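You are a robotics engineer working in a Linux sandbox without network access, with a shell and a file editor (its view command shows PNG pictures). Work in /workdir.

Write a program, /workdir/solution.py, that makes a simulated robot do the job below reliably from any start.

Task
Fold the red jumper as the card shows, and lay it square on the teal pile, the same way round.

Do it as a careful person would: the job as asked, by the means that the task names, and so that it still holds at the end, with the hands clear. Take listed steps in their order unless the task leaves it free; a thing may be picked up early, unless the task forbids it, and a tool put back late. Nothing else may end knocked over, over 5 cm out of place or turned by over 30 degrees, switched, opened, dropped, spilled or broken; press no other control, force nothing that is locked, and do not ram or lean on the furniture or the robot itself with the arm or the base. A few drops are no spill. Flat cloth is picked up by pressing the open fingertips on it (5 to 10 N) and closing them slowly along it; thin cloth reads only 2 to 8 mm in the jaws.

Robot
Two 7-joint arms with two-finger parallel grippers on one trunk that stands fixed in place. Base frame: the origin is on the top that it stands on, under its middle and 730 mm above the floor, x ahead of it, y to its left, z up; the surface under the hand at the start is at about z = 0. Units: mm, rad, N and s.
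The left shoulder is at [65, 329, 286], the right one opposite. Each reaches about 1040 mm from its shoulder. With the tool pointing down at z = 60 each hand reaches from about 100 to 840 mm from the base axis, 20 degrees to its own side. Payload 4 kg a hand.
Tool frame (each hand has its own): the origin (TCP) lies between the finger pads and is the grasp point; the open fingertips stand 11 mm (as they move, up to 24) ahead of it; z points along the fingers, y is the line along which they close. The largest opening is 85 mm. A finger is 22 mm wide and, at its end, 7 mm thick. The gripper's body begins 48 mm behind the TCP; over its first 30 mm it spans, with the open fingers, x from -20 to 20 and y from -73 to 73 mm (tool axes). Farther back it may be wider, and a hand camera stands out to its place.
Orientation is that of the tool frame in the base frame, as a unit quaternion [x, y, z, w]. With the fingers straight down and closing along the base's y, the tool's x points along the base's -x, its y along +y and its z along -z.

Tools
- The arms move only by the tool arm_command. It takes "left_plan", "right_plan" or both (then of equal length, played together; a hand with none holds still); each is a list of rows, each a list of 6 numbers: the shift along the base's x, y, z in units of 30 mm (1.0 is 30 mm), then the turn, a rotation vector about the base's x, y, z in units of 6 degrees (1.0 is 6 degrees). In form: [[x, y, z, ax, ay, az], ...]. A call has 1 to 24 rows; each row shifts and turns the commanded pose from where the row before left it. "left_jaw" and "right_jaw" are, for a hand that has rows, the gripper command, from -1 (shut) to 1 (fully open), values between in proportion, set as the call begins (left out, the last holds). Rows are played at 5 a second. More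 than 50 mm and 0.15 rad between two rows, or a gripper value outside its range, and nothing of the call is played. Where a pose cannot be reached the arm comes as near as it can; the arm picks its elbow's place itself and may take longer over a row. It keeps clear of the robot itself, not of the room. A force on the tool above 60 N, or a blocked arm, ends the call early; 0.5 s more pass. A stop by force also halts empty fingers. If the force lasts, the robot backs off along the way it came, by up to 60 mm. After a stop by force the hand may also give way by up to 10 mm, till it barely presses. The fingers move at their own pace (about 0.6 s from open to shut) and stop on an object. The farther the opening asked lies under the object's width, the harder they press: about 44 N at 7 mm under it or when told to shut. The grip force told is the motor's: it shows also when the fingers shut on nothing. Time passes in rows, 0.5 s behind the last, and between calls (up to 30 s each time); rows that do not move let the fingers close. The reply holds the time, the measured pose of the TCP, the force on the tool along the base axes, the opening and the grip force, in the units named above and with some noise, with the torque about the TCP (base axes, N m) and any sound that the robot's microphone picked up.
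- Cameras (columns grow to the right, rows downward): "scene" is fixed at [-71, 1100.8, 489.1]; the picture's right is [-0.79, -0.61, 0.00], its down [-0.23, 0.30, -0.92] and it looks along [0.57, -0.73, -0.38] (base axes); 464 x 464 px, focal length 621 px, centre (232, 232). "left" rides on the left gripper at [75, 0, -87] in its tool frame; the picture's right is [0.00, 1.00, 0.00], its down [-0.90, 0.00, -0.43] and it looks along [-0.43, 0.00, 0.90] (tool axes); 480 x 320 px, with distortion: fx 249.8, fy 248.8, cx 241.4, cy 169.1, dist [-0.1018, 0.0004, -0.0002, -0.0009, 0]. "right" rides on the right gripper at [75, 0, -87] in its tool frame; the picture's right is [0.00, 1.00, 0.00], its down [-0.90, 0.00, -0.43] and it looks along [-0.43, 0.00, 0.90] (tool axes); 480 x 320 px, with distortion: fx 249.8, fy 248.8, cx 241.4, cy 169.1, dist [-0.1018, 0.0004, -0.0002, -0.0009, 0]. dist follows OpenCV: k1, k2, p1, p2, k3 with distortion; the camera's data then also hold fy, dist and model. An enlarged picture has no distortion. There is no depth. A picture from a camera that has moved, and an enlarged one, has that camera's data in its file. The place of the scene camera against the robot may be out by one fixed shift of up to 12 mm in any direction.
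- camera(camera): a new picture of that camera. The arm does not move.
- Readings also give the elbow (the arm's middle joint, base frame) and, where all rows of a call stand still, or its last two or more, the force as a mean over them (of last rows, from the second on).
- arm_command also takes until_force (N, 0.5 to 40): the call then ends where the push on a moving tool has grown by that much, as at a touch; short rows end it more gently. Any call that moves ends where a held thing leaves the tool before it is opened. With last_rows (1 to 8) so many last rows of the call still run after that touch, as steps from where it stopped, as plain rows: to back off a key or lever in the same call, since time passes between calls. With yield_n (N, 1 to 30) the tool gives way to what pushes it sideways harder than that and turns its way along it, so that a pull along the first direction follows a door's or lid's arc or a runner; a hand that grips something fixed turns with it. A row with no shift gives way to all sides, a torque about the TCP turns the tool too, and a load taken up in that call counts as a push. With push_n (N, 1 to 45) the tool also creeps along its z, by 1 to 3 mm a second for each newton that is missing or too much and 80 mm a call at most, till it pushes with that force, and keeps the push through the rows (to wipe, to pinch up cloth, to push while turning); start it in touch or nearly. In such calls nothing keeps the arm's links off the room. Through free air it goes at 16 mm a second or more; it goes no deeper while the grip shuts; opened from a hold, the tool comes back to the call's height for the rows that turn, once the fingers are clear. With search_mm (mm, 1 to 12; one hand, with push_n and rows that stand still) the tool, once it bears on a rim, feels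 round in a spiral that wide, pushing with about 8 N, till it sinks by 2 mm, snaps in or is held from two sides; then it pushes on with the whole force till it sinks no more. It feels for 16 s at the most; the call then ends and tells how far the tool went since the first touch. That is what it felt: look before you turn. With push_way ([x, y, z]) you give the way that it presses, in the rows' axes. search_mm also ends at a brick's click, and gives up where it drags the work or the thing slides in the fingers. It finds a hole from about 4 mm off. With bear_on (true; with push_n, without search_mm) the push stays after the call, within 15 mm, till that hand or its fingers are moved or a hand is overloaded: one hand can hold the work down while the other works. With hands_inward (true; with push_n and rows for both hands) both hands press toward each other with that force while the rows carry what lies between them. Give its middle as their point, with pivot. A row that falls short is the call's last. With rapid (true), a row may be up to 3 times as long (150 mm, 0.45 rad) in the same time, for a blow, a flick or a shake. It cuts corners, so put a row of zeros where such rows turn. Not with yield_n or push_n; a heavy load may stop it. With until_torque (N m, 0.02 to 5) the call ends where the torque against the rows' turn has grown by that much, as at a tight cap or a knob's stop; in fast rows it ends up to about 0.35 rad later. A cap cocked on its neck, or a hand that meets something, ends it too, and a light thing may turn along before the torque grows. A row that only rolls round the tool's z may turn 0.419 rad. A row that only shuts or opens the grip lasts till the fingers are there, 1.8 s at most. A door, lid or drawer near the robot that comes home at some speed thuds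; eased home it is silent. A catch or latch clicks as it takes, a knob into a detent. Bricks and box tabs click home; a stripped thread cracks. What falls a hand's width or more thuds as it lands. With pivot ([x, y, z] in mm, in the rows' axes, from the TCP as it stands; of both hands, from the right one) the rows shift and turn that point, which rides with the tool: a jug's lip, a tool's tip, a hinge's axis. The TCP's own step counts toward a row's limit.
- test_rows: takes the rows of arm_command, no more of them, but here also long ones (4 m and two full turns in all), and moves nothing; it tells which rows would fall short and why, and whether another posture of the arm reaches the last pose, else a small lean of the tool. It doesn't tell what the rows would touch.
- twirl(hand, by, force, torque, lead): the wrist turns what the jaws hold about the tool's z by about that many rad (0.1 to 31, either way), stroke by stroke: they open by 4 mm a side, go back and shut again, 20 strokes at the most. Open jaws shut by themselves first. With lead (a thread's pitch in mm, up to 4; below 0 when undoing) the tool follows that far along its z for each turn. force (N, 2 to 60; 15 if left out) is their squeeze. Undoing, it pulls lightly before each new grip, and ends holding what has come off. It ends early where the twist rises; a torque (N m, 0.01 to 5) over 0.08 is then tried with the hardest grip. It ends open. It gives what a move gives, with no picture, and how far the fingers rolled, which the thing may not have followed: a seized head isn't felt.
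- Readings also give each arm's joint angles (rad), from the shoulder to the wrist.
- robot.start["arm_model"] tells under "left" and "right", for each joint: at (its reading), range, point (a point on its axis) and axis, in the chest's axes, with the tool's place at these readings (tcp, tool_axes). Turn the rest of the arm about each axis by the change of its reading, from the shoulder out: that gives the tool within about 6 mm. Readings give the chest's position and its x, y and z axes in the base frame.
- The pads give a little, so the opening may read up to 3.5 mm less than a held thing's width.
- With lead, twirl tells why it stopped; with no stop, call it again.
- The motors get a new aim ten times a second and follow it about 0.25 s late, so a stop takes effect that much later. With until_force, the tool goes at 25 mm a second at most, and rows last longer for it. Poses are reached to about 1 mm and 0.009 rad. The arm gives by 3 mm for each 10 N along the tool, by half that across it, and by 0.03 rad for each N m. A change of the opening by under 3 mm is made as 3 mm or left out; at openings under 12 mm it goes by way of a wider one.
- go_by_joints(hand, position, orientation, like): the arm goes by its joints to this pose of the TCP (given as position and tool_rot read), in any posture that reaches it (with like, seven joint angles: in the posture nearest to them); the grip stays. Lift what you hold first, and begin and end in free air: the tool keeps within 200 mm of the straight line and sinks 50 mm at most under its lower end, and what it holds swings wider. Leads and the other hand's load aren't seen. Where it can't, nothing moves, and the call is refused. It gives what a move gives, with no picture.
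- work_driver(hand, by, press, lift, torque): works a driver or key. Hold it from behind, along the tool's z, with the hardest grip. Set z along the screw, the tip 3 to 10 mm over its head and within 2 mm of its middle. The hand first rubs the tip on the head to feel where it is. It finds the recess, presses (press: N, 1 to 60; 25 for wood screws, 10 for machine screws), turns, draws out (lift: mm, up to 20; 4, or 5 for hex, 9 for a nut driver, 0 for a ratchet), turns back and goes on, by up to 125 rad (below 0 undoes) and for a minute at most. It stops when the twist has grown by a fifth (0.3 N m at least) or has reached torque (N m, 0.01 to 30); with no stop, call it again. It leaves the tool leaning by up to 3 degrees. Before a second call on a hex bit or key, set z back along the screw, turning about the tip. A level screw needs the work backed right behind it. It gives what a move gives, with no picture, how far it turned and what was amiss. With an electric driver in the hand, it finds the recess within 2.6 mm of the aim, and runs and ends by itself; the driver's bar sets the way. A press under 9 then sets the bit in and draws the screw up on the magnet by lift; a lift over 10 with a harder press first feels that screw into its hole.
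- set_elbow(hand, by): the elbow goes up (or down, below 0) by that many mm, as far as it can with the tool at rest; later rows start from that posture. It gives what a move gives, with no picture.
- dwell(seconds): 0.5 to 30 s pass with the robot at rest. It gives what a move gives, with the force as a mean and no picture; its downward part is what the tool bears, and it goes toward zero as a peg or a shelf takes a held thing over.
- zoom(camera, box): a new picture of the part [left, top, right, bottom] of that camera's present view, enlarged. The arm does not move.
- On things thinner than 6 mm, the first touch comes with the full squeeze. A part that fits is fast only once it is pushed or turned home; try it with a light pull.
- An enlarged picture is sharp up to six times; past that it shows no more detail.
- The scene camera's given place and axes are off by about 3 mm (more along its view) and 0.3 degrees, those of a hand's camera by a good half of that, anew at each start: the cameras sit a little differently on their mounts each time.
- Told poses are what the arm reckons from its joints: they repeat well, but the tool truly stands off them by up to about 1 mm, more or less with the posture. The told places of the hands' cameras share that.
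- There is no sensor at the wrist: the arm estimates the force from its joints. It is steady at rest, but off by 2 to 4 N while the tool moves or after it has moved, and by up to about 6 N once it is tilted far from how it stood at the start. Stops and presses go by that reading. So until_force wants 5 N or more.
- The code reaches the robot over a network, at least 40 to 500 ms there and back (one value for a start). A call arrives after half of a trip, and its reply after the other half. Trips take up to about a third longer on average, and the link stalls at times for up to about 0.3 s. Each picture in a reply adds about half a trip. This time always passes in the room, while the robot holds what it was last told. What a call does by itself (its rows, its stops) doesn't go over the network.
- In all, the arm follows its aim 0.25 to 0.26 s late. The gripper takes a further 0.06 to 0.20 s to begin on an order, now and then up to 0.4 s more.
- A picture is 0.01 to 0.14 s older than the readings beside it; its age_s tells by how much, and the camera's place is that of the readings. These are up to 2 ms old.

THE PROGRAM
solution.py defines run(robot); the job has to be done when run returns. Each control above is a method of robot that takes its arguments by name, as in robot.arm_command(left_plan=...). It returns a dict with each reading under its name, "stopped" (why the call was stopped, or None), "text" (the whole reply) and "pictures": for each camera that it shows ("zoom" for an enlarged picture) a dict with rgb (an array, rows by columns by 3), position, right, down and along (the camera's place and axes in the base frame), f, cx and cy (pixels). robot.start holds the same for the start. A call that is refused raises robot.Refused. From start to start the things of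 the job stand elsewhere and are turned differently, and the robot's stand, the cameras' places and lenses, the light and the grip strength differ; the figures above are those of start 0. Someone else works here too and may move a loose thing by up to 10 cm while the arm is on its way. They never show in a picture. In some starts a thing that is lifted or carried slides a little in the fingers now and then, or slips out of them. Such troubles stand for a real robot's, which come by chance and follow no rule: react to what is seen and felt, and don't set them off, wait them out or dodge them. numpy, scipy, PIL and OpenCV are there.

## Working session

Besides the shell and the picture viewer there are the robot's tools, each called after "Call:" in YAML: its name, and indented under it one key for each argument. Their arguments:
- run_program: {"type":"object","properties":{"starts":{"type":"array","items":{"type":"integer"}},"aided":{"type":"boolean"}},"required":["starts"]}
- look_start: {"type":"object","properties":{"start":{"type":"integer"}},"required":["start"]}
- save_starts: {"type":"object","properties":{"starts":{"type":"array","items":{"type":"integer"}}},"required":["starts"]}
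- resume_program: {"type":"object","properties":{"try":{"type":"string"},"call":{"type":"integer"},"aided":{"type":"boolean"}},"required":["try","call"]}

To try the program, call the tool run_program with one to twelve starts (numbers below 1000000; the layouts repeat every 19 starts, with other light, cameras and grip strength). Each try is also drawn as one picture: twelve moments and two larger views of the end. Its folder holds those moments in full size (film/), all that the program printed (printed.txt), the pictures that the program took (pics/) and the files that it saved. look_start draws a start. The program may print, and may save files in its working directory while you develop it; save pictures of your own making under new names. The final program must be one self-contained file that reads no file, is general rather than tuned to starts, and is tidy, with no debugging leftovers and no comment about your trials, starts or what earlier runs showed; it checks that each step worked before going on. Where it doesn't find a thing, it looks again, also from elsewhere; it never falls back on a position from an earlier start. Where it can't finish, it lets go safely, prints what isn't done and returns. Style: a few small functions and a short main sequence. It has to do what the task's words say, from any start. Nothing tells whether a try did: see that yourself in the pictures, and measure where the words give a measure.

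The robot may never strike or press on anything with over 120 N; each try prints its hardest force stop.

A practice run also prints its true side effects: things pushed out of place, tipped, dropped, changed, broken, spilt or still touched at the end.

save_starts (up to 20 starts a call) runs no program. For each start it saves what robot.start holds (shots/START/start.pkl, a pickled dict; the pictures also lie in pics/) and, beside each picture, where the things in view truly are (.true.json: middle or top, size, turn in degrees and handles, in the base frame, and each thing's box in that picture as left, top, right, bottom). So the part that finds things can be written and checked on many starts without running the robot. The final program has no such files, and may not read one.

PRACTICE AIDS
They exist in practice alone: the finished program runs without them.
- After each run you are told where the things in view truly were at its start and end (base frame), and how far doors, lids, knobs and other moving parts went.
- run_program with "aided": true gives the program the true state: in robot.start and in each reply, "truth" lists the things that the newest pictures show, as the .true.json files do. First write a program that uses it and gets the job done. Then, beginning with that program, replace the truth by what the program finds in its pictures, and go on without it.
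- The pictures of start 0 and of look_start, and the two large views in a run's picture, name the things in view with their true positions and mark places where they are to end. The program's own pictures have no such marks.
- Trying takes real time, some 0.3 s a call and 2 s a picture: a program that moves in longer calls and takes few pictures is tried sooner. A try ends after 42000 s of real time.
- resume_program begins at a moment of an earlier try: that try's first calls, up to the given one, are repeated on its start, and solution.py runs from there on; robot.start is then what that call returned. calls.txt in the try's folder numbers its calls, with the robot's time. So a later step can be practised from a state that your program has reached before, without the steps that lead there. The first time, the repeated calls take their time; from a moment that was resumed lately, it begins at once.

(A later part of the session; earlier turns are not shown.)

Call:
run_program:
  starts: [0,1,2,4,5,6,7,8,10,11,13,17]
  aided: true

```text
start 0: the program ran to its end; ended at 62 s after 23 calls; force stops 0; side effects: none; picture: runs/018_start0/film.png
truly, at the start (base frame, mm): red jumper middle [374.0, 121.0, 24.0], its own corners (two of the hem, then the upper outer ends) [[390.0, 217.0, 5.0], [460.0, 32.0, 3.0], [397.0, 78.0, 9.0], [319.0, 117.0, 3.0]], the middle of its top edge [440.0, 143.0, 1.0], 20% lying open
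truly, at the end (base frame, mm): red jumper middle [374.0, 121.0, 24.0], its own corners (two of the hem, then the upper outer ends) [[390.0, 217.0, 5.0], [460.0, 32.0, 3.0], [397.0, 78.0, 9.0], [319.0, 117.0, 3.0]], the middle of its top edge [440.0, 143.0, 1.0], 20% lying open; folded teal jumper middle [288.0, 612.0, 38.0], turned -74.0 degrees; folded teal jumper middle [289.0, 633.0, 13.0], turned -77.0 degrees; folding card middle [558.0, 605.0, 133.0], turned -88.0 degrees

start 1: the program ran to its end; ended at 51 s after 22 calls; force stops 0; side effects: done jumper is still touched; picture: runs/018_start1/film.png
truly, at the start (base frame, mm): red jumper middle [493.0, 283.0, 24.0], its own corners (two of the hem, then the upper outer ends) [[519.0, 377.0, 5.0], [569.0, 186.0, 3.0], [512.0, 237.0, 9.0], [439.0, 285.0, 3.0]], the middle of its top edge [561.0, 298.0, 1.0], 20% lying open; folded teal jumper middle [336.0, 649.0, 38.0], turned -54.0 degrees; folding card middle [610.0, 670.0, 133.0], turned -90.0 degrees; folded teal jumper middle [338.0, 664.0, 13.0], turned -56.0 degrees
truly, at the end (base frame, mm): red jumper middle [493.0, 283.0, 24.0], its own corners (two of the hem, then the upper outer ends) [[519.0, 377.0, 5.0], [569.0, 186.0, 3.0], [512.0, 237.0, 9.0], [439.0, 285.0, 3.0]], the middle of its top edge [561.0, 298.0, 1.0], 20% lying open; folded teal jumper middle [338.0, 653.0, 37.0], turned -51.0 degrees; folded teal jumper middle [340.0, 667.0, 13.0], turned -54.0 degrees; folding card middle [610.0, 670.0, 133.0], turned -90.0 degrees; loom project board middle [490.0, 455.0, -197.0], turned -90.0 degrees

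start 2: the program ran to its end; ended at 49 s after 22 calls; force stops 0; side effects: none; picture: runs/018_start2/film.png
truly, at the start (base frame, mm): red jumper middle [384.0, -31.0, 24.0], its own corners (two of the hem, then the upper outer ends) [[404.0, 64.0, 5.0], [466.0, -124.0, 3.0], [405.0, -76.0, 9.0], [329.0, -33.0, 3.0]], the middle of its top edge [451.0, -12.0, 1.0], 20% lying open; folding card middle [554.0, 309.0, 133.0], turned -90.0 degrees; folded teal jumper middle [273.0, 418.0, 38.0], turned -115.0 degrees
truly, at the end (base frame, mm): red jumper middle [384.0, -31.0, 24.0], its own corners (two of the hem, then the upper outer ends) [[404.0, 64.0, 5.0], [466.0, -124.0, 3.0], [405.0, -76.0, 9.0], [329.0, -33.0, 3.0]], the middle of its top edge [451.0, -12.0, 1.0], 20% lying open; folded teal jumper middle [273.0, 418.0, 38.0], turned -115.0 degrees; folded teal jumper middle [277.0, 422.0, 13.0], turned -118.0 degrees; folding card middle [554.0, 309.0, 133.0], turned -90.0 degrees

start 4: the program ran to its end; ended at 16 s after 5 calls; force stops 0; side effects: none; picture: runs/018_start4/film.png
truly, at the start (base frame, mm): red jumper middle [293.0, 299.0, 24.0], its own corners (two of the hem, then the upper outer ends) [[265.0, 393.0, 5.0], [409.0, 258.0, 3.0], [333.0, 271.0, 9.0], [246.0, 272.0, 3.0]], the middle of its top edge [343.0, 348.0, 1.0], 20% lying open
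truly, at the end (base frame, mm): red jumper middle [293.0, 299.0, 24.0], its own corners (two of the hem, then the upper outer ends) [[265.0, 393.0, 5.0], [409.0, 258.0, 3.0], [333.0, 271.0, 9.0], [246.0, 272.0, 3.0]], the middle of its top edge [343.0, 348.0, 1.0], 20% lying open; folded teal jumper middle [122.0, 725.0, 38.0], turned -71.0 degrees; folded teal jumper middle [122.0, 746.0, 13.0], turned -73.0 degrees; folding card middle [411.0, 722.0, 133.0], turned -91.0 degrees

start 5: the program ran to its end; ended at 59 s after 22 calls; force stops 0; side effects: none; picture: runs/018_start5/film.png
truly, at the start (base frame, mm): red jumper middle [423.0, -104.0, 24.0], its own corners (two of the hem, then the upper outer ends) [[455.0, -12.0, 5.0], [494.0, -206.0, 3.0], [439.0, -151.0, 9.0], [369.0, -99.0, 3.0]], the middle of its top edge [492.0, -93.0, 1.0], 20% lying open; folding card middle [557.0, 318.0, 133.0], turned -89.0 degrees; folded teal jumper middle [288.0, 343.0, 38.0], turned -71.0 degrees; folded teal jumper middle [289.0, 363.0, 13.0], turned -74.0 degrees
truly, at the end (base frame, mm): red jumper middle [423.0, -104.0, 24.0], its own corners (two of the hem, then the upper outer ends) [[455.0, -12.0, 5.0], [494.0, -206.0, 3.0], [439.0, -151.0, 9.0], [369.0, -99.0, 3.0]], the middle of its top edge [492.0, -93.0, 1.0], 20% lying open; folded teal jumper middle [288.0, 343.0, 38.0], turned -71.0 degrees; folding card middle [557.0, 318.0, 133.0], turned -89.0 degrees; folded teal jumper middle [289.0, 363.0, 13.0], turned -74.0 degrees

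start 6: the program ran to its end; ended at 51 s after 21 calls; force stops 0; side effects: none; picture: runs/018_start6/film.png
truly, at the start (base frame, mm): red jumper middle [479.0, -91.0, 24.0], its own corners (two of the hem, then the upper outer ends) [[520.0, -2.0, 5.0], [540.0, -199.0, 3.0], [491.0, -139.0, 9.0], [426.0, -80.0, 3.0]], the middle of its top edge [549.0, -86.0, 1.0], 20% lying open; folded teal jumper middle [331.0, 268.0, 38.0], turned -66.0 degrees; folding card middle [614.0, 325.0, 133.0], turned -89.0 degrees; folded teal jumper middle [331.0, 287.0, 13.0], turned -69.0 degrees
truly, at the end (base frame, mm): red jumper middle [479.0, -91.0, 24.0], its own corners (two of the hem, then the upper outer ends) [[520.0, -2.0, 5.0], [540.0, -199.0, 3.0], [491.0, -139.0, 9.0], [426.0, -80.0, 3.0]], the middle of its top edge [549.0, -86.0, 1.0], 20% lying open; folded teal jumper middle [331.0, 268.0, 38.0], turned -66.0 degrees; folded teal jumper middle [331.0, 287.0, 13.0], turned -69.0 degrees; folding card middle [614.0, 325.0, 133.0], turned -89.0 degrees

start 7: the program ran to its end; ended at 59 s after 22 calls; force stops 0; side effects: none; picture: runs/018_start7/film.png
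truly, at the start (base frame, mm): red jumper middle [355.0, 73.0, 24.0], its own corners (two of the hem, then the upper outer ends) [[355.0, 171.0, 5.0], [455.0, -1.0, 3.0], [386.0, 34.0, 9.0], [302.0, 60.0, 3.0]], the middle of its top edge [417.0, 106.0, 1.0], 20% lying open; folding card middle [459.0, 474.0, 133.0], turned -92.0 degrees; folded teal jumper middle [186.0, 491.0, 38.0], turned -83.0 degrees; folded teal jumper middle [189.0, 505.0, 13.0], turned -85.0 degrees; crank wheel middle [430.0, 235.0, 654.0], turned -90.0 degrees; collar stand middle [460.0, 62.0, 641.0], turned -90.0 degrees; loom project board middle [340.0, 255.0, -197.0], turned -90.0 degrees
truly, at the end (base frame, mm): red jumper middle [355.0, 73.0, 24.0], its own corners (two of the hem, then the upper outer ends) [[355.0, 171.0, 5.0], [455.0, -1.0, 3.0], [386.0, 34.0, 9.0], [302.0, 60.0, 3.0]], the middle of its top edge [417.0, 106.0, 1.0], 20% lying open; loom project board middle [340.0, 255.0, -197.0], turned -90.0 degrees; folding card middle [459.0, 474.0, 133.0], turned -92.0 degrees; folded teal jumper middle [186.0, 491.0, 38.0], turned -83.0 degrees; folded teal jumper middle [189.0, 505.0, 13.0], turned -85.0 degrees

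start 8: the program ran to its end; ended at 42 s after 19 calls; force stops 0; side effects: none; picture: runs/018_start8/film.png
truly, at the start (base frame, mm): red jumper middle [486.0, -28.0, 24.0], its own corners (two of the hem, then the upper outer ends) [[475.0, 70.0, 5.0], [593.0, -89.0, 3.0], [520.0, -63.0, 9.0], [434.0, -46.0, 3.0]], the middle of its top edge [544.0, 12.0, 1.0], 20% lying open
truly, at the end (base frame, mm): red jumper middle [486.0, -28.0, 24.0], its own corners (two of the hem, then the upper outer ends) [[475.0, 70.0, 5.0], [593.0, -89.0, 3.0], [520.0, -63.0, 9.0], [434.0, -46.0, 3.0]], the middle of its top edge [544.0, 12.0, 1.0], 20% lying open; folded teal jumper middle [334.0, 461.0, 38.0], turned -109.0 degrees; folded teal jumper middle [339.0, 465.0, 13.0], turned -112.0 degrees; folding card middle [613.0, 417.0, 133.0], turned -90.0 degrees

start 10: the program ran to its end; ended at 51 s after 20 calls; force stops 0; side effects: pressed on ledge with the arm or base; picture: runs/018_start10/film.png
truly, at the start (base frame, mm): red jumper middle [417.0, 257.0, 24.0], its own corners (two of the hem, then the upper outer ends) [[463.0, 343.0, 5.0], [471.0, 146.0, 3.0], [426.0, 208.0, 9.0], [365.0, 270.0, 3.0]], the middle of its top edge [487.0, 257.0, 1.0], 20% lying open
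truly, at the end (base frame, mm): red jumper middle [417.0, 257.0, 24.0], its own corners (two of the hem, then the upper outer ends) [[463.0, 343.0, 5.0], [471.0, 146.0, 3.0], [426.0, 208.0, 9.0], [365.0, 270.0, 3.0]], the middle of its top edge [487.0, 257.0, 1.0], 20% lying open

start 11: the program ran to its end; ended at 54 s after 21 calls; force stops 0; side effects: none; picture: runs/018_start11/film.png
truly, at the start (base frame, mm): red jumper middle [429.0, -15.0, 24.0], its own corners (two of the hem, then the upper outer ends) [[421.0, 82.0, 5.0], [534.0, -80.0, 3.0], [462.0, -51.0, 9.0], [377.0, -32.0, 3.0]], the middle of its top edge [488.0, 23.0, 1.0], 20% lying open; folded teal jumper middle [336.0, 388.0, 38.0], turned -93.0 degrees; folding card middle [607.0, 362.0, 133.0], turned -89.0 degrees
truly, at the end (base frame, mm): red jumper middle [429.0, -15.0, 24.0], its own corners (two of the hem, then the upper outer ends) [[421.0, 82.0, 5.0], [534.0, -80.0, 3.0], [462.0, -51.0, 9.0], [377.0, -32.0, 3.0]], the middle of its top edge [488.0, 23.0, 1.0], 20% lying open; folded teal jumper middle [336.0, 388.0, 38.0], turned -93.0 degrees; folded teal jumper middle [345.0, 395.0, 13.0], turned -95.0 degrees; folding card middle [607.0, 362.0, 133.0], turned -89.0 degrees

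start 13: the program ran to its end; ended at 54 s after 23 calls; force stops 0; side effects: none; picture: runs/018_start13/film.png
truly, at the start (base frame, mm): red jumper middle [481.0, 312.0, 24.0], its own corners (two of the hem, then the upper outer ends) [[479.0, 409.0, 5.0], [582.0, 241.0, 3.0], [512.0, 274.0, 9.0], [428.0, 298.0, 3.0]], the middle of its top edge [542.0, 346.0, 1.0], 20% lying open; folding card middle [606.0, 684.0, 133.0], turned -88.0 degrees; folded teal jumper middle [328.0, 644.0, 38.0], turned -90.0 degrees; folded teal jumper middle [335.0, 652.0, 13.0], turned -93.0 degrees
truly, at the end (base frame, mm): red jumper middle [481.0, 312.0, 24.0], its own corners (two of the hem, then the upper outer ends) [[479.0, 409.0, 5.0], [582.0, 241.0, 3.0], [512.0, 274.0, 9.0], [428.0, 298.0, 3.0]], the middle of its top edge [542.0, 346.0, 1.0], 20% lying open; folded teal jumper middle [328.0, 644.0, 38.0], turned -90.0 degrees; folded teal jumper middle [335.0, 652.0, 13.0], turned -93.0 degrees; folding card middle [606.0, 684.0, 133.0], turned -88.0 degrees; loom project board middle [490.0, 455.0, -197.0], turned -90.0 degrees

start 17: the program ran to its end; ended at 19 s after 7 calls; force stops 0; side effects: none; picture: runs/018_start17/film.png
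truly, at the start (base frame, mm): red jumper middle [502.0, 233.0, 24.0], its own corners (two of the hem, then the upper outer ends) [[504.0, 330.0, 5.0], [601.0, 158.0, 3.0], [532.0, 193.0, 9.0], [449.0, 221.0, 3.0]], the middle of its top edge [565.0, 265.0, 1.0], 20% lying open; folding card middle [610.0, 620.0, 133.0], turned -90.0 degrees; folded teal jumper middle [329.0, 684.0, 38.0], turned -115.0 degrees; folded teal jumper middle [333.0, 688.0, 13.0], turned -118.0 degrees
truly, at the end (base frame, mm): red jumper middle [502.0, 233.0, 24.0], its own corners (two of the hem, then the upper outer ends) [[504.0, 330.0, 5.0], [601.0, 158.0, 3.0], [532.0, 193.0, 9.0], [449.0, 221.0, 3.0]], the middle of its top edge [565.0, 265.0, 1.0], 20% lying open; folding card middle [610.0, 620.0, 133.0], turned -90.0 degrees; folded teal jumper middle [329.0, 684.0, 38.0], turned -115.0 degrees; folded teal jumper middle [333.0, 688.0, 13.0], turned -118.0 degrees
```

```bash
cd /workdir; for s in 4 7 10 17 1 8; do echo == $s; cut -c1-260 runs/018_start$s/log.txt | grep -v "^teal\|^card {" | tail -n 42; done; grep -c TROUBLE runs/018*/log.txt
```

```text
== 4
card [332. 708.] heap [279.  312.7] pile [110.  741.7]
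[start] t=0.0 real=0 l:[231, 297, 330, -180, 0, 0] F[0, 0, 0] w85.2 sw24 r:[460, 6, 211, 180, 0, 0] F[0, 0, 0] w85.2 sw-48
      left [0.93, -0.408, 0.422, 1.981, 0.161, 1.538, 2.597] [-34.1, 465.0, 672.9]
      right [1.295, 0.782, 1.196, 1.354, -0.719, 1.471, 2.998] [151.0, -42.9, 579.9]
[back] t=2.8 real=2 l:[212, 297, 200, -180, 0, 0] F[-1, 0, 1] w40.4 sw18 r:[214, 7, 200, 180, 0, 0] F[0, 0, 1] w40.4 sw-28
      left [0.93, -0.353, 0.499, 2.386, 0.185, 1.075, 2.594] [-20.0, 448.0, 682.0]
      right [2.04, 0.419, 1.237, 1.897, -0.438, 1.138, 2.501] [-11.0, -168.0, 667.8]
[unwound] t=8.0 real=6 l:[212, 297, 200, -180, 0, 0] F[-1, 0, 1] w40.4 sw18 r:[214, 7, 200, 180, 0, 0] F[1, 0, 1] w40.4 sw10
      left [0.932, -0.353, 0.499, 2.386, 0.185, 1.075, 2.594] [-20.0, 448.0, 682.0]
      right [0.763, 0.278, -0.469, 1.855, 0.143, 1.04, 1.854] [145.9, -257.2, 691.0]
[pile] t=16.3 real=11 l:[150, 693, 300, 90, 20, 12] F[-3, -2, 1] w40.4 sw4 r:[243, 184, 262, -60, 3, 0] F[1, 1, 1] w40.4 sw-14
      left [-0.565, -0.058, 1.056, 1.927, -0.354, 1.075, 0.201] [40.0, 327.0, 706.1]
      right [1.478, 0.585, 0.414, 1.155, -0.175, 1.417, -2.155] [87.8, -96.9, 635.1]
Traceback (most recent call last):
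  File "solution.py", line 310, in run
    try: air(arms)
         ~~~^^^^^^
  File "solution.py", line 324, in air
    arms.unwind('left'); arms.picture('left')
    ~~~~~~~~~~~^^^^^^^^
  File "solution.py", line 214, in unwind
    self.state = self.robot.go_by_joints(hand=hand, position=self.state[hand + '_position'],
                 ~~~~~~~~~~~~~~~~~~~~~~~^^^^^^^^^^^^^^^^^^^^^^^^^^^^^^^^^^^^^^^^^^^^^^^^^^^^
  File "solution.py", line 291, in call
    r=getattr(s.r,name)(**kw)
Refused: it found no way there; nothing moved

== 7
      right [-1.237, -0.555, -1.576, 1.963, 2.545, -1.234, -0.12] [-24.9, -119.1, 640.0]
[unwound] t=16.1 real=11 l:[269, 190, 200, -180, 0, 0] F[0, -1, -1] w40.5 sw10 r:[269, -76, 200, 180, 0, 0] F[0, 0, -1] w40.5 sw10
      left [1.824, -0.136, 1.143, 2.208, 0.154, 0.993, 2.375] [82.0, 377.9, 703.0]
      right [0.288, 0.209, -0.693, 1.969, 0.157, 1.014, 2.084] [141.9, -313.1, 698.1]
[pile] t=24.2 real=18 l:[225, 467, 301, 91, 20, 12] F[1, -1, -1] w40.5 sw38 r:[299, -40, 262, -60, 3, 0] F[0, 1, -1] w40.5 sw2
      left [-0.08, -0.641, 0.274, 2.251, 0.272, 1.122, -1.318] [-190.1, 316.1, 624.0]
      right [0.81, 0.169, -0.134, 1.747, 0.08, 1.197, -2.014] [112.1, -282.8, 701.0]
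[heap] t=35.5 real=27 l:[353, 220, 300, 90, 13, 6] F[4, 0, 0] w40.5 sw8 r:[352, -40, 300, -88, 13, -6] F[1, 1, -2] w40.5 sw2
      left [1.281, -0.147, 0.613, 1.948, 0.321, 1.215, -2.332] [50.0, 387.0, 702.9]
      right [0.915, 0.204, -0.066, 1.604, 0.26, 1.302, -2.58] [116.0, -266.0, 697.9]
[look] t=43.7 real=34 l:[298, 150, 380, 90, 3, 6] F[0, 1, 0] w40.5 sw10 r:[299, -108, 380, -89, 4, -6] F[0, 1, -1] w40.5 sw10
      left [2.03, -0.113, 1.141, 1.597, 0.213, 1.637, -2.457] [87.0, 363.0, 704.9]
      right [0.021, 0.122, -0.956, 1.48, 0.211, 1.642, -2.524] [106.0, -337.0, 704.0]
[low] t=46.9 real=35 l:[298, 132, 109, 45, 0, 0] F[2, 0, -1] w40.5 sw-14 r:[299, -89, 109, -45, 0, 0] F[2, -1, -1] w40.5 sw28
      left [1.278, 0.328, 0.737, 2.215, -0.335, 0.71, -1.101] [107.1, 198.0, 682.9]
      right [0.086, 0.527, -0.962, 2.084, 0.588, 0.833, -2.19] [267.0, -320.1, 652.0]
[elbow] t=49.8 real=37 l:[299, 132, 109, 45, 0, 0] F[2, 0, 0] w40.5 sw-66 r:[299, -89, 110, -45, 0, 0] F[2, -1, -1] w40.5 sw28
      left [1.689, 0.937, 1.728, 2.225, -0.969, 1.306, -0.278] [32.0, -11.9, 530.0]
      right [0.086, 0.525, -0.962, 2.086, 0.588, 0.833, -2.19] [265.9, -320.0, 653.0]
   TROUBLE set_elbow stopped (right hand): the arm was blocked (upper arm on something outside); the commanded pose is now the measured one ['right hand out of reach, approached as far as the arm can: row 1'] [([298.7, 131.5, 133.5], [1.689, 0.935, 1.726, 2.22
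[elbow] t=50.9 real=38 l:[299, 132, 110, 45, 0, 0] F[2, 0, 0] w40.5 sw-66 r:[301, -85, 119, -45, 2, 0] F[1, 0, -1] w40.5 sw32
      left [1.689, 0.935, 1.726, 2.225, -0.967, 1.304, -0.279] [32.1, -10.9, 531.0]
      right [0.028, 0.557, -1.094, 2.08, 0.686, 0.894, -2.3] [278.0, -333.0, 645.9]
[x] t=55.5 real=42 l:[150, 132, 110, 45, 0, 0] F[4, -2, -2] w40.5 sw-2 r:[149, -89, 110, -45, 0, 0] F[1, 0, -2] w40.5 sw26
      left [1.407, 0.096, 0.283, 2.457, -0.038, 0.59, -1.874] [72.1, 289.0, 704.0]
      right [0.3, 0.407, -1.157, 2.323, 0.579, 0.731, -2.656] [216.0, -291.1, 675.1]
   TROUBLE arm_command stopped in row 4 (right hand): the arm was blocked (upper arm on something outside); the commanded pose is now the measured one [] [([292.9, 131.0, 134.6], [1.0, 0.279, 0.374, 2.21, -0.171, 0.686, -1.293], [128.9, 234.0, 690.0]), ([296.6
[x] t=58.0 real=44 l:[293, 131, 111, 45, -1, 0] F[1, -2, 0] w40.5 sw-6 r:[297, -86, 119, -45, 1, 0] F[0, 0, -1] w40.5 sw30
      left [1.0, 0.279, 0.374, 2.21, -0.171, 0.686, -1.293] [128.9, 234.0, 690.0]
      right [0.044, 0.532, -1.058, 2.087, 0.642, 0.867, -2.257] [269.0, -330.1, 650.9]
   TROUBLE arm_command stopped in row 2 (right hand): the arm was blocked (upper arm on something outside); the commanded pose is now the measured one [] [([317.2, 130.9, 134.3], [0.946, 0.314, 0.372, 2.157, -0.185, 0.705, -1.236], [142.0, 225.9, 685.0]), ([32
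Traceback (most recent call last):
  File "solution.py", line 310, in run
    try: air(arms)
         ~~~^^^^^^
  File "solution.py", line 332, in air
    arms.move({h:pose((xx,yc+110*k),110,45*k) for h,k in SIDE.items()}); log(arms,'x',1)
    ~~~~~~~~~^^^^^^^^^^^^^^^^^^^^^^^^^^^^^^^^^^^^^^^^^^^^^^^^^^^^^^^^^^
  File "solution.py", line 204, in move
    raise Trouble(f"a move ended {miss:.0f} mm short ({self.state['stopped'] or 'out of reach'})")
<run_path>.Trouble: a move ended 52 mm short (stopped in row 2 (right hand): the arm was blocked (upper arm on something outside); the commanded pose is now the measured one)

== 10
[unwound] t=2.1 real=2 l:[256, 275, 200, -180, 0, 0] F[0, -1, 1] w40.0 sw14 r:[313, 73, 200, 180, 0, 0] F[1, 0, 0] w40.5 sw0
      left [1.173, -0.237, 0.742, 2.302, 0.187, 1.025, 2.597] [30.1, 420.0, 695.9]
      right [1.028, 0.466, 0.031, 1.525, -0.014, 1.152, 2.147] [162.0, -171.0, 661.9]
[pile] t=10.8 real=7 l:[288, 566, 300, 90, 20, 12] F[0, -2, 2] w39.6 sw12 r:[342, 110, 261, -60, 3, 0] F[1, 0, -2] w40.5 sw-38
      left [-0.412, -0.278, 0.415, 2.105, -0.009, 0.899, -0.733] [-45.9, 289.8, 691.1]
      right [1.581, 0.651, 1.051, 1.285, -0.522, 1.457, -1.641] [66.0, -71.0, 617.1]
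   TROUBLE go_by_joints stopped (right hand): the arm was blocked (forearm on something outside); the commanded pose is now the measured one [] [([398.1, 369.3, 323.2], [0.709, -0.141, 0.653, 1.946, 0.222, 1.08, -1.689], [21.9, 370.9, 703.1]), ([398.1, 101.8, 
[heap] t=20.5 real=15 l:[404, 372, 300, 89, 14, 6] F[0, -1, 2] w39.6 sw8 r:[403, 98, 277, -82, 11, -10] F[1, 1, 0] w40.5 sw-38
      left [0.709, -0.141, 0.653, 1.946, 0.222, 1.08, -1.689] [21.9, 370.9, 703.1]
      right [1.468, 0.737, 0.969, 1.059, -0.342, 1.557, -2.093] [97.0, -45.9, 594.1]
[look] t=36.6 real=26 l:[343, 172, 380, 90, 3, 6] F[-1, 0, 2] w40.0 sw14 r:[344, -91, 379, -90, 3, -6] F[2, 2, -2] w40.5 sw8
      left [-0.489, 0.161, -1.297, 1.501, 0.267, 1.628, -2.36] [109.9, 367.9, 701.8]
      right [0.422, 0.188, -0.483, 1.372, 0.202, 1.648, -2.457] [132.0, -304.8, 700.0]
[low] t=39.8 real=28 l:[343, 150, 110, 45, 0, 0] F[0, 0, 2] w39.6 sw36 r:[343, -70, 110, -45, 0, 0] F[1, 1, 0] w40.5 sw18
      left [-0.248, 0.628, -1.168, 2.094, 0.742, 0.92, -2.135] [293.0, 398.1, 629.9]
      right [0.316, 0.489, -0.588, 1.951, 0.368, 0.812, -1.888] [246.9, -275.9, 658.9]
   TROUBLE set_elbow stopped (left hand): the arm was blocked (upper arm on something outside); the commanded pose is now the measured one ['left hand out of reach, approached as far as the arm can: row 1'] [([346.4, 151.6, 140.6], [-0.291, 0.705, -1.319, 2.09
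[elbow] t=42.2 real=29 l:[347, 152, 117, 45, 2, 1] F[0, -1, 0] w39.6 sw44 r:[343, -70, 110, -45, 0, 0] F[0, 1, 0] w40.5 sw18
      left [-0.291, 0.705, -1.319, 2.098, 0.867, 1.031, -2.271] [314.0, 417.0, 610.1]
      right [0.316, 0.489, -0.586, 1.951, 0.37, 0.812, -1.89] [246.9, -275.9, 658.9]
   TROUBLE set_elbow stopped (right hand): the arm was blocked (upper arm on something outside); the commanded pose is now the measured one ['right hand out of reach, approached as far as the arm can: row 1'] [([346.5, 151.9, 140.6], [-0.295, 0.705, -1.319, 2.
[elbow] t=44.4 real=31 l:[347, 152, 117, 45, 2, 1] F[0, 0, 1] w39.6 sw44 r:[344, -70, 112, -45, 0, 0] F[1, 0, 0] w40.5 sw38
      left [-0.295, 0.705, -1.319, 2.098, 0.866, 1.03, -2.267] [314.0, 418.0, 609.9]
      right [0.021, 0.689, -1.101, 1.944, 0.752, 0.99, -2.264] [323.0, -333.0, 613.9]
[x] t=46.4 real=32 l:[150, 150, 110, 45, -1, 1] F[1, 0, 2] w39.6 sw30 r:[149, -70, 110, -45, 0, 0] F[2, 1, 0] w40.5 sw28
      left [-0.035, 0.421, -1.431, 2.447, 0.616, 0.757, -2.651] [225.1, 346.9, 673.3]
      right [0.36, 0.461, -1.152, 2.269, 0.623, 0.78, -2.724] [233.2, -275.2, 665.0]
[x] t=49.1 real=34 l:[343, 149, 110, 45, 0, 0] F[-1, -1, 1] w39.6 sw42 r:[342, -69, 110, -45, 0, 0] F[0, 0, 0] w40.5 sw36
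      left [-0.279, 0.695, -1.264, 2.093, 0.819, 0.988, -2.218] [312.0, 411.8, 613.0]
      right [0.033, 0.67, -1.068, 1.95, 0.724, 0.963, -2.248] [317.1, -330.1, 619.0]
   TROUBLE arm_command stopped in row 2 (right hand): the arm was blocked (upper arm on something outside); the commanded pose is now the measured one [] [([364.7, 149.2, 135.0], [-0.281, 0.719, -1.241, 2.035, 0.822, 1.016, -2.168], [318.9, 415.1, 606.0]), ([3
Traceback (most recent call last):
  File "solution.py", line 310, in run
    try: air(arms)
         ~~~^^^^^^
  File "solution.py", line 332, in air
    arms.move({h:pose((xx,yc+110*k),110,45*k) for h,k in SIDE.items()}); log(arms,'x',1)
    ~~~~~~~~~^^^^^^^^^^^^^^^^^^^^^^^^^^^^^^^^^^^^^^^^^^^^^^^^^^^^^^^^^^
  File "solution.py", line 204, in move
    raise Trouble(f"a move ended {miss:.0f} mm short ({self.state['stopped'] or 'out of reach'})")
<run_path>.Trouble: a move ended 48 mm short (stopped in row 2 (right hand): the arm was blocked (upper arm on something outside); the commanded pose is now the measured one)

== 17
card [556. 600.] heap [505.8 218.8] pile [328.2 693.9]
[start] t=0.0 real=0 l:[421, 465, 294, 180, 0, 0] F[0, 0, 0] w85.2 sw-14 r:[375, -31, 290, 180, 0, 0] F[0, 0, 0] w85.2 sw4
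      left [0.346, 0.234, 0.897, 1.637, -0.187, 1.36, -2.564] [158.9, 303.0, 693.8]
      right [0.672, 0.309, -0.117, 1.468, 0.037, 1.367, 2.351] [162.9, -254.9, 687.1]
[back] t=1.6 real=2 l:[420, 464, 200, 180, 0, 0] F[-1, 0, 0] w40.8 sw-16 r:[375, -31, 200, 180, 0, 0] F[-1, 0, 0] w40.4 sw4
      left [0.29, 0.337, 0.857, 1.847, -0.286, 1.087, -2.464] [200.1, 296.0, 681.0]
      right [0.661, 0.38, -0.133, 1.669, 0.054, 1.094, 2.334] [186.0, -239.0, 677.1]
[unwound] t=5.6 real=4 l:[420, 465, 200, 180, 0, 0] F[-1, 0, 0] w40.8 sw8 r:[375, -31, 200, 180, 0, 0] F[-1, 0, 0] w40.4 sw4
      left [-0.628, 0.297, -0.346, 1.813, 0.117, 1.052, -2.901] [154.0, 406.0, 689.3]
      right [0.661, 0.38, -0.133, 1.669, 0.054, 1.094, 2.334] [186.0, -239.0, 677.1]
[pile] t=13.3 real=10 l:[366, 643, 300, 90, 20, 12] F[-1, 0, 1] w40.4 sw2 r:[381, 90, 259, -61, 0, 0] F[1, -1, 0] w40.4 sw-28
      left [-1.199, 0.044, -0.302, 1.854, -0.168, 0.869, -0.592] [61.2, 346.9, 706.1]
      right [1.34, 0.627, 0.812, 1.211, -0.436, 1.48, -1.646] [124.1, -87.9, 624.1]
   TROUBLE arm_command stopped in row 10 (right hand): the arm was blocked; the commanded pose is now the measured one [] [([450.4, 484.1, 325.5], [-1.014, 0.384, -0.97, 1.499, 0.372, 1.407, -1.534], [133.9, 463.9, 677.8]), ([445.1, 90.4, 303.0], [1.199, 0.766
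Traceback (most recent call last):
  File "solution.py", line 310, in run
    try: air(arms)
         ~~~^^^^^^
  File "solution.py", line 325, in air
    look(arms,heap[0],heap[1],300); log(arms,'heap',1)
    ~~~~^^^^^^^^^^^^^^^^^^^^^^^^^^
  File "solution.py", line 305, in look
    arms.move(ways,jaw=40)
    ~~~~~~~~~^^^^^^^^^^^^^
  File "solution.py", line 204, in move
    raise Trouble(f"a move ended {miss:.0f} mm short ({self.state['stopped'] or 'out of reach'})")
<run_path>.Trouble: a move ended 147 mm short (stopped in row 10 (right hand): the arm was blocked; the commanded pose is now the measured one)

== 1
[start] t=0.0 real=0 l:[432, 643, 232, 180, 0, 0] F[0, 0, 0] w85.3 sw-4 r:[375, 37, 268, 180, 0, 0] F[0, 0, 0] w85.3 sw0
      left [-0.599, 0.461, 0.161, 1.428, -0.075, 1.258, -2.377] [212.0, 441.0, 662.1]
      right [0.908, 0.431, 0.075, 1.354, -0.031, 1.356, 2.309] [173.0, -195.0, 668.2]
[back] t=1.7 real=1 l:[401, 643, 200, 180, 0, 0] F[0, -1, 0] w40.5 sw-4 r:[375, 37, 200, 180, 0, 0] F[1, 1, 1] w40.5 sw0
      left [-0.63, 0.44, 0.171, 1.573, -0.079, 1.14, -2.325] [202.0, 440.1, 666.1]
      right [0.894, 0.48, 0.054, 1.503, -0.026, 1.159, 2.304] [185.9, -181.0, 659.1]
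[unwound] t=3.7 real=3 l:[401, 643, 200, 180, 0, 0] F[0, -1, -1] w40.5 sw8 r:[375, 37, 200, 180, 0, 0] F[1, 1, 1] w40.5 sw0
      left [-0.908, 0.456, -0.243, 1.562, 0.117, 1.141, -2.503] [169.1, 478.0, 664.1]
      right [0.894, 0.48, 0.054, 1.501, -0.026, 1.159, 2.304] [186.0, -182.1, 658.9]
[pile] t=11.3 real=8 l:[340, 642, 300, 90, 20, 12] F[0, -2, 0] w40.5 sw2 r:[381, 174, 260, -60, 0, 0] F[2, 1, -1] w40.5 sw-42
      left [-1.41, 0.009, -0.429, 1.89, -0.218, 0.885, -0.489] [54.0, 332.0, 707.1]
      right [1.344, 0.845, 0.967, 0.853, -0.661, 1.691, -1.721] [139.1, -21.9, 561.1]
[heap] t=21.5 real=18 l:[453, 435, 300, 90, 7, 6] F[-1, -1, -1] w40.5 sw18 r:[453, 175, 299, -81, 7, -4] F[2, -1, 0] w40.5 sw10
      left [-1.038, 0.262, -1.052, 1.655, 0.344, 1.244, -1.644] [105.0, 424.1, 694.1]
      right [0.958, 0.897, -0.112, 0.417, 0.232, 1.81, -2.386] [252.8, -65.3, 549.0]
[look] t=29.1 real=24 l:[380, 172, 380, 90, 0, 6] F[-1, -1, -1] w40.5 sw10 r:[381, -89, 381, -90, 0, -5] F[2, -1, -2] w40.5 sw4
      left [0.07, 0.182, -0.586, 1.382, 0.187, 1.669, -2.21] [133.0, 330.8, 699.9]
      right [0.602, 0.262, -0.143, 1.248, 0.11, 1.698, -2.306] [152.0, -273.0, 692.1]
[pinch] t=37.4 real=29 l:[321, 105, 111, 90, 0, -12] F[-1, 0, -1] w40.5 sw14 r:[319, -25, 110, 90, 0, 9] F[1, -1, -1] w40.5 sw18
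      left [0.038, 0.353, -0.618, 2.208, 0.058, 0.522, -2.234] [202.1, 331.1, 682.0]
      right [0.293, 0.459, -0.632, 2.039, 0.279, 0.611, 0.494] [237.1, -282.9, 665.2]
[over] t=45.1 real=34 l:[229, 669, 229, 124, 7, -10] F[1, -1, -1] w40.5 sw-2 r:[302, 560, 230, 122, 5, 43] F[0, 1, 1] w40.5 sw38
      left [-1.169, 0.318, 0.122, 1.682, -0.213, 1.288, -0.799] [106.2, 454.1, 685.0]
      right [1.164, 1.189, -0.628, 0.374, 0.518, 0.89, 0.759] [220.0, 25.2, 446.0]
[placed] t=48.7 real=37 l:[345, 747, 72, 124, -18, -27] F[-2, -2, -1] w40.5 sw-4 r:[417, 640, 73, 101, 23, 70] F[2, 1, 3] w40.5 sw22
      left [-0.929, 1.157, 0.14, 0.742, -0.103, 1.813, -1.14] [287.0, 641.9, 453.9]
      right [1.155, 1.597, -0.283, 0.353, 0.316, -0.08, 0.496] [234.8, 52.9, 277.0]
   TROUBLE arm_command None ['right hand out of reach, approached as far as the arm can: row 2 (row 2: joint 4 at its end (1 is at the shoulder); short by 10.0 mm and 0.017 rad)'] [([375.2, 772.9, 98.6], [-0.929, 1.253, 0.14, 0.499, -0.12, 1.958, -1.168], [295
Traceback (most recent call last):
  File "solution.py", line 310, in run
    try: air(arms)
         ~~~^^^^^^
  File "solution.py", line 344, in air
    carry([(T.at(80,0),78,T.angle,-30),(T.at(80,0),160,T.angle,-10)]); log(arms,'up',1)
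    ~~~~~^^^^^^^^^^^^^^^^^^^^^^^^^^^^^^^^^^^^^^^^^^^^^^^^^^^^^^^^^^^^
  File "solution.py", line 339, in carry
    def carry(way): arms.move({h:[pose(Frame(o,a).at(0,65*k),z,a+90,side[h]*unit(a+90)+r*unit(a)) for o,z,a,r in way] for h,k in SIDE.items()},step=35,turn=6)
                    ~~~~~~~~~^^^^^^^^^^^^^^^^^^^^^^^^^^^^^^^^^^^^^^^^^^^^^^^^^^^^^^^^^^^^^^^^^^^^^^^^^^^^^^^^^^^^^^^^^^^^^^^^^^^^^^^^^^^^^^^^^^^^^^^^^^^^^^^^^
  File "solution.py", line 204, in move
    raise Trouble(f"a move ended {miss:.0f} mm short ({self.state['stopped'] or 'out of reach'})")
<run_path>.Trouble: a move ended 85 mm short (out of reach)

== 8
card [532. 416.] heap [474.2   8.3] pile [330.7 485.4]
[start] t=0.0 real=0 l:[358, 116, 341, -180, 0, 0] F[0, 0, 0] w85.2 sw6 r:[411, -205, 305, 180, 0, 0] F[0, 0, 0] w85.2 sw28
      left [0.302, 0.147, -0.375, 1.522, 0.054, 1.482, 2.463] [117.9, 317.9, 702.2]
      right [-0.557, 0.38, -1.257, 1.592, 0.365, 1.435, 2.412] [183.1, -417.9, 679.1]
[back] t=1.4 real=1 l:[358, 116, 200, -180, 0, 0] F[-1, 1, -1] w40.5 sw8 r:[411, -205, 200, 180, 0, 0] F[1, 2, -1] w40.5 sw30
      left [0.314, 0.26, -0.38, 1.868, 0.112, 1.037, 2.403] [162.1, 303.0, 693.0]
      right [-0.469, 0.485, -1.154, 1.834, 0.487, 1.147, 2.292] [226.0, -425.1, 661.1]
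[unwound] t=4.0 real=3 l:[358, 116, 200, -180, 0, 0] F[-1, 1, 1] w40.5 sw8 r:[411, -205, 200, 180, 0, 0] F[1, 0, -2] w40.5 sw10
      left [0.312, 0.257, -0.38, 1.869, 0.11, 1.035, 2.403] [161.0, 303.1, 693.1]
      right [-0.028, 0.284, -0.468, 1.845, 0.152, 1.049, 2.646] [175.1, -338.9, 690.1]
[pile] t=12.4 real=9 l:[369, 434, 300, 90, 20, 12] F[1, -1, 0] w40.5 sw0 r:[380, -120, 262, -60, 0, 0] F[0, 0, -1] w40.5 sw0
      left [-0.225, -0.244, -0.03, 2.1, 0.164, 0.909, -1.457] [-41.0, 312.0, 693.9]
      right [0.646, 0.206, 0.087, 1.698, -0.019, 1.243, -1.606] [132.1, -281.9, 698.0]
[heap] t=18.9 real=14 l:[474, 140, 300, 90, 9, 6] F[0, -1, 1] w40.5 sw6 r:[474, -121, 300, -90, 9, -6] F[2, 0, -2] w40.5 sw8
      left [0.393, 0.295, -0.216, 1.478, 0.241, 1.309, -2.213] [173.8, 288.9, 689.1]
      right [0.374, 0.33, -0.3, 1.44, 0.279, 1.337, -2.278] [186.9, -286.1, 684.8]
[look] t=22.1 real=17 l:[381, 110, 380, 90, 0, 6] F[-1, 0, 1] w40.5 sw6 r:[380, -149, 380, -90, 0, -6] F[0, -1, -1] w40.5 sw6
      left [0.476, 0.246, -0.267, 1.279, 0.147, 1.696, -2.295] [152.0, 289.0, 694.0]
      right [0.339, 0.19, -0.323, 1.353, 0.145, 1.674, -2.218] [135.0, -310.0, 699.1]
[pinch] t=29.7 real=22 l:[320, 46, 110, 90, 0, -12] F[-1, -1, 1] w40.5 sw10 r:[320, -84, 110, 90, 0, 10] F[0, -1, -1] w40.5 sw18
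      left [0.396, 0.37, -0.367, 2.121, -0.054, 0.531, -2.255] [200.8, 277.0, 679.2]
      right [0.061, 0.408, -0.719, 2.155, 0.243, 0.565, 0.651] [222.9, -326.9, 674.0]
[over] t=35.3 real=25 l:[281, 558, 230, 68, -4, -11] F[0, 0, 2] w40.5 sw-2 r:[234, 437, 230, 69, 0, 20] F[1, 1, 0] w40.5 sw32
      left [-0.728, 0.239, 0.183, 1.791, -0.106, 1.319, -0.241] [130.9, 400.7, 694.0]
      right [1.225, 1.084, -0.531, 0.356, 0.407, 1.4, -0.208] [191.0, 15.9, 486.0]
[placed] t=39.1 real=28 l:[411, 506, 73, 68, -33, 0] F[-1, 0, 1] w40.5 sw-6 r:[362, 385, 72, 67, -21, 24] F[1, -2, 2] w40.5 sw44
      left [-0.227, 0.866, 0.169, 1.421, 0.075, 1.396, -0.848] [372.1, 408.0, 558.1]
      right [0.841, 1.365, -0.723, 0.38, 0.166, 1.309, 0.171] [339.1, -28.0, 376.0]
[up] t=41.9 real=30 l:[439, 495, 159, 68, -14, -7] F[-1, 0, 2] w40.5 sw-2 r:[390, 375, 161, 67, -3, 18] F[0, -1, 0] w40.5 sw38
      left [-0.358, 0.576, 0.106, 1.522, -0.066, 1.316, -0.7] [272.9, 416.1, 637.9]
      right [0.955, 1.178, -0.614, 0.379, 0.394, 1.381, 0.014] [288.7, -17.9, 450.1]
runs/018_start0/log.txt:0
runs/018_start1/log.txt:1
runs/018_start10/log.txt:4
runs/018_start11/log.txt:0
runs/018_start13/log.txt:1
runs/018_start17/log.txt:1
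runs/018_start2/log.txt:0
runs/018_start4/log.txt:0
runs/018_start5/log.txt:0
runs/018_start6/log.txt:0
runs/018_start7/log.txt:3
runs/018_start8/log.txt:0
```

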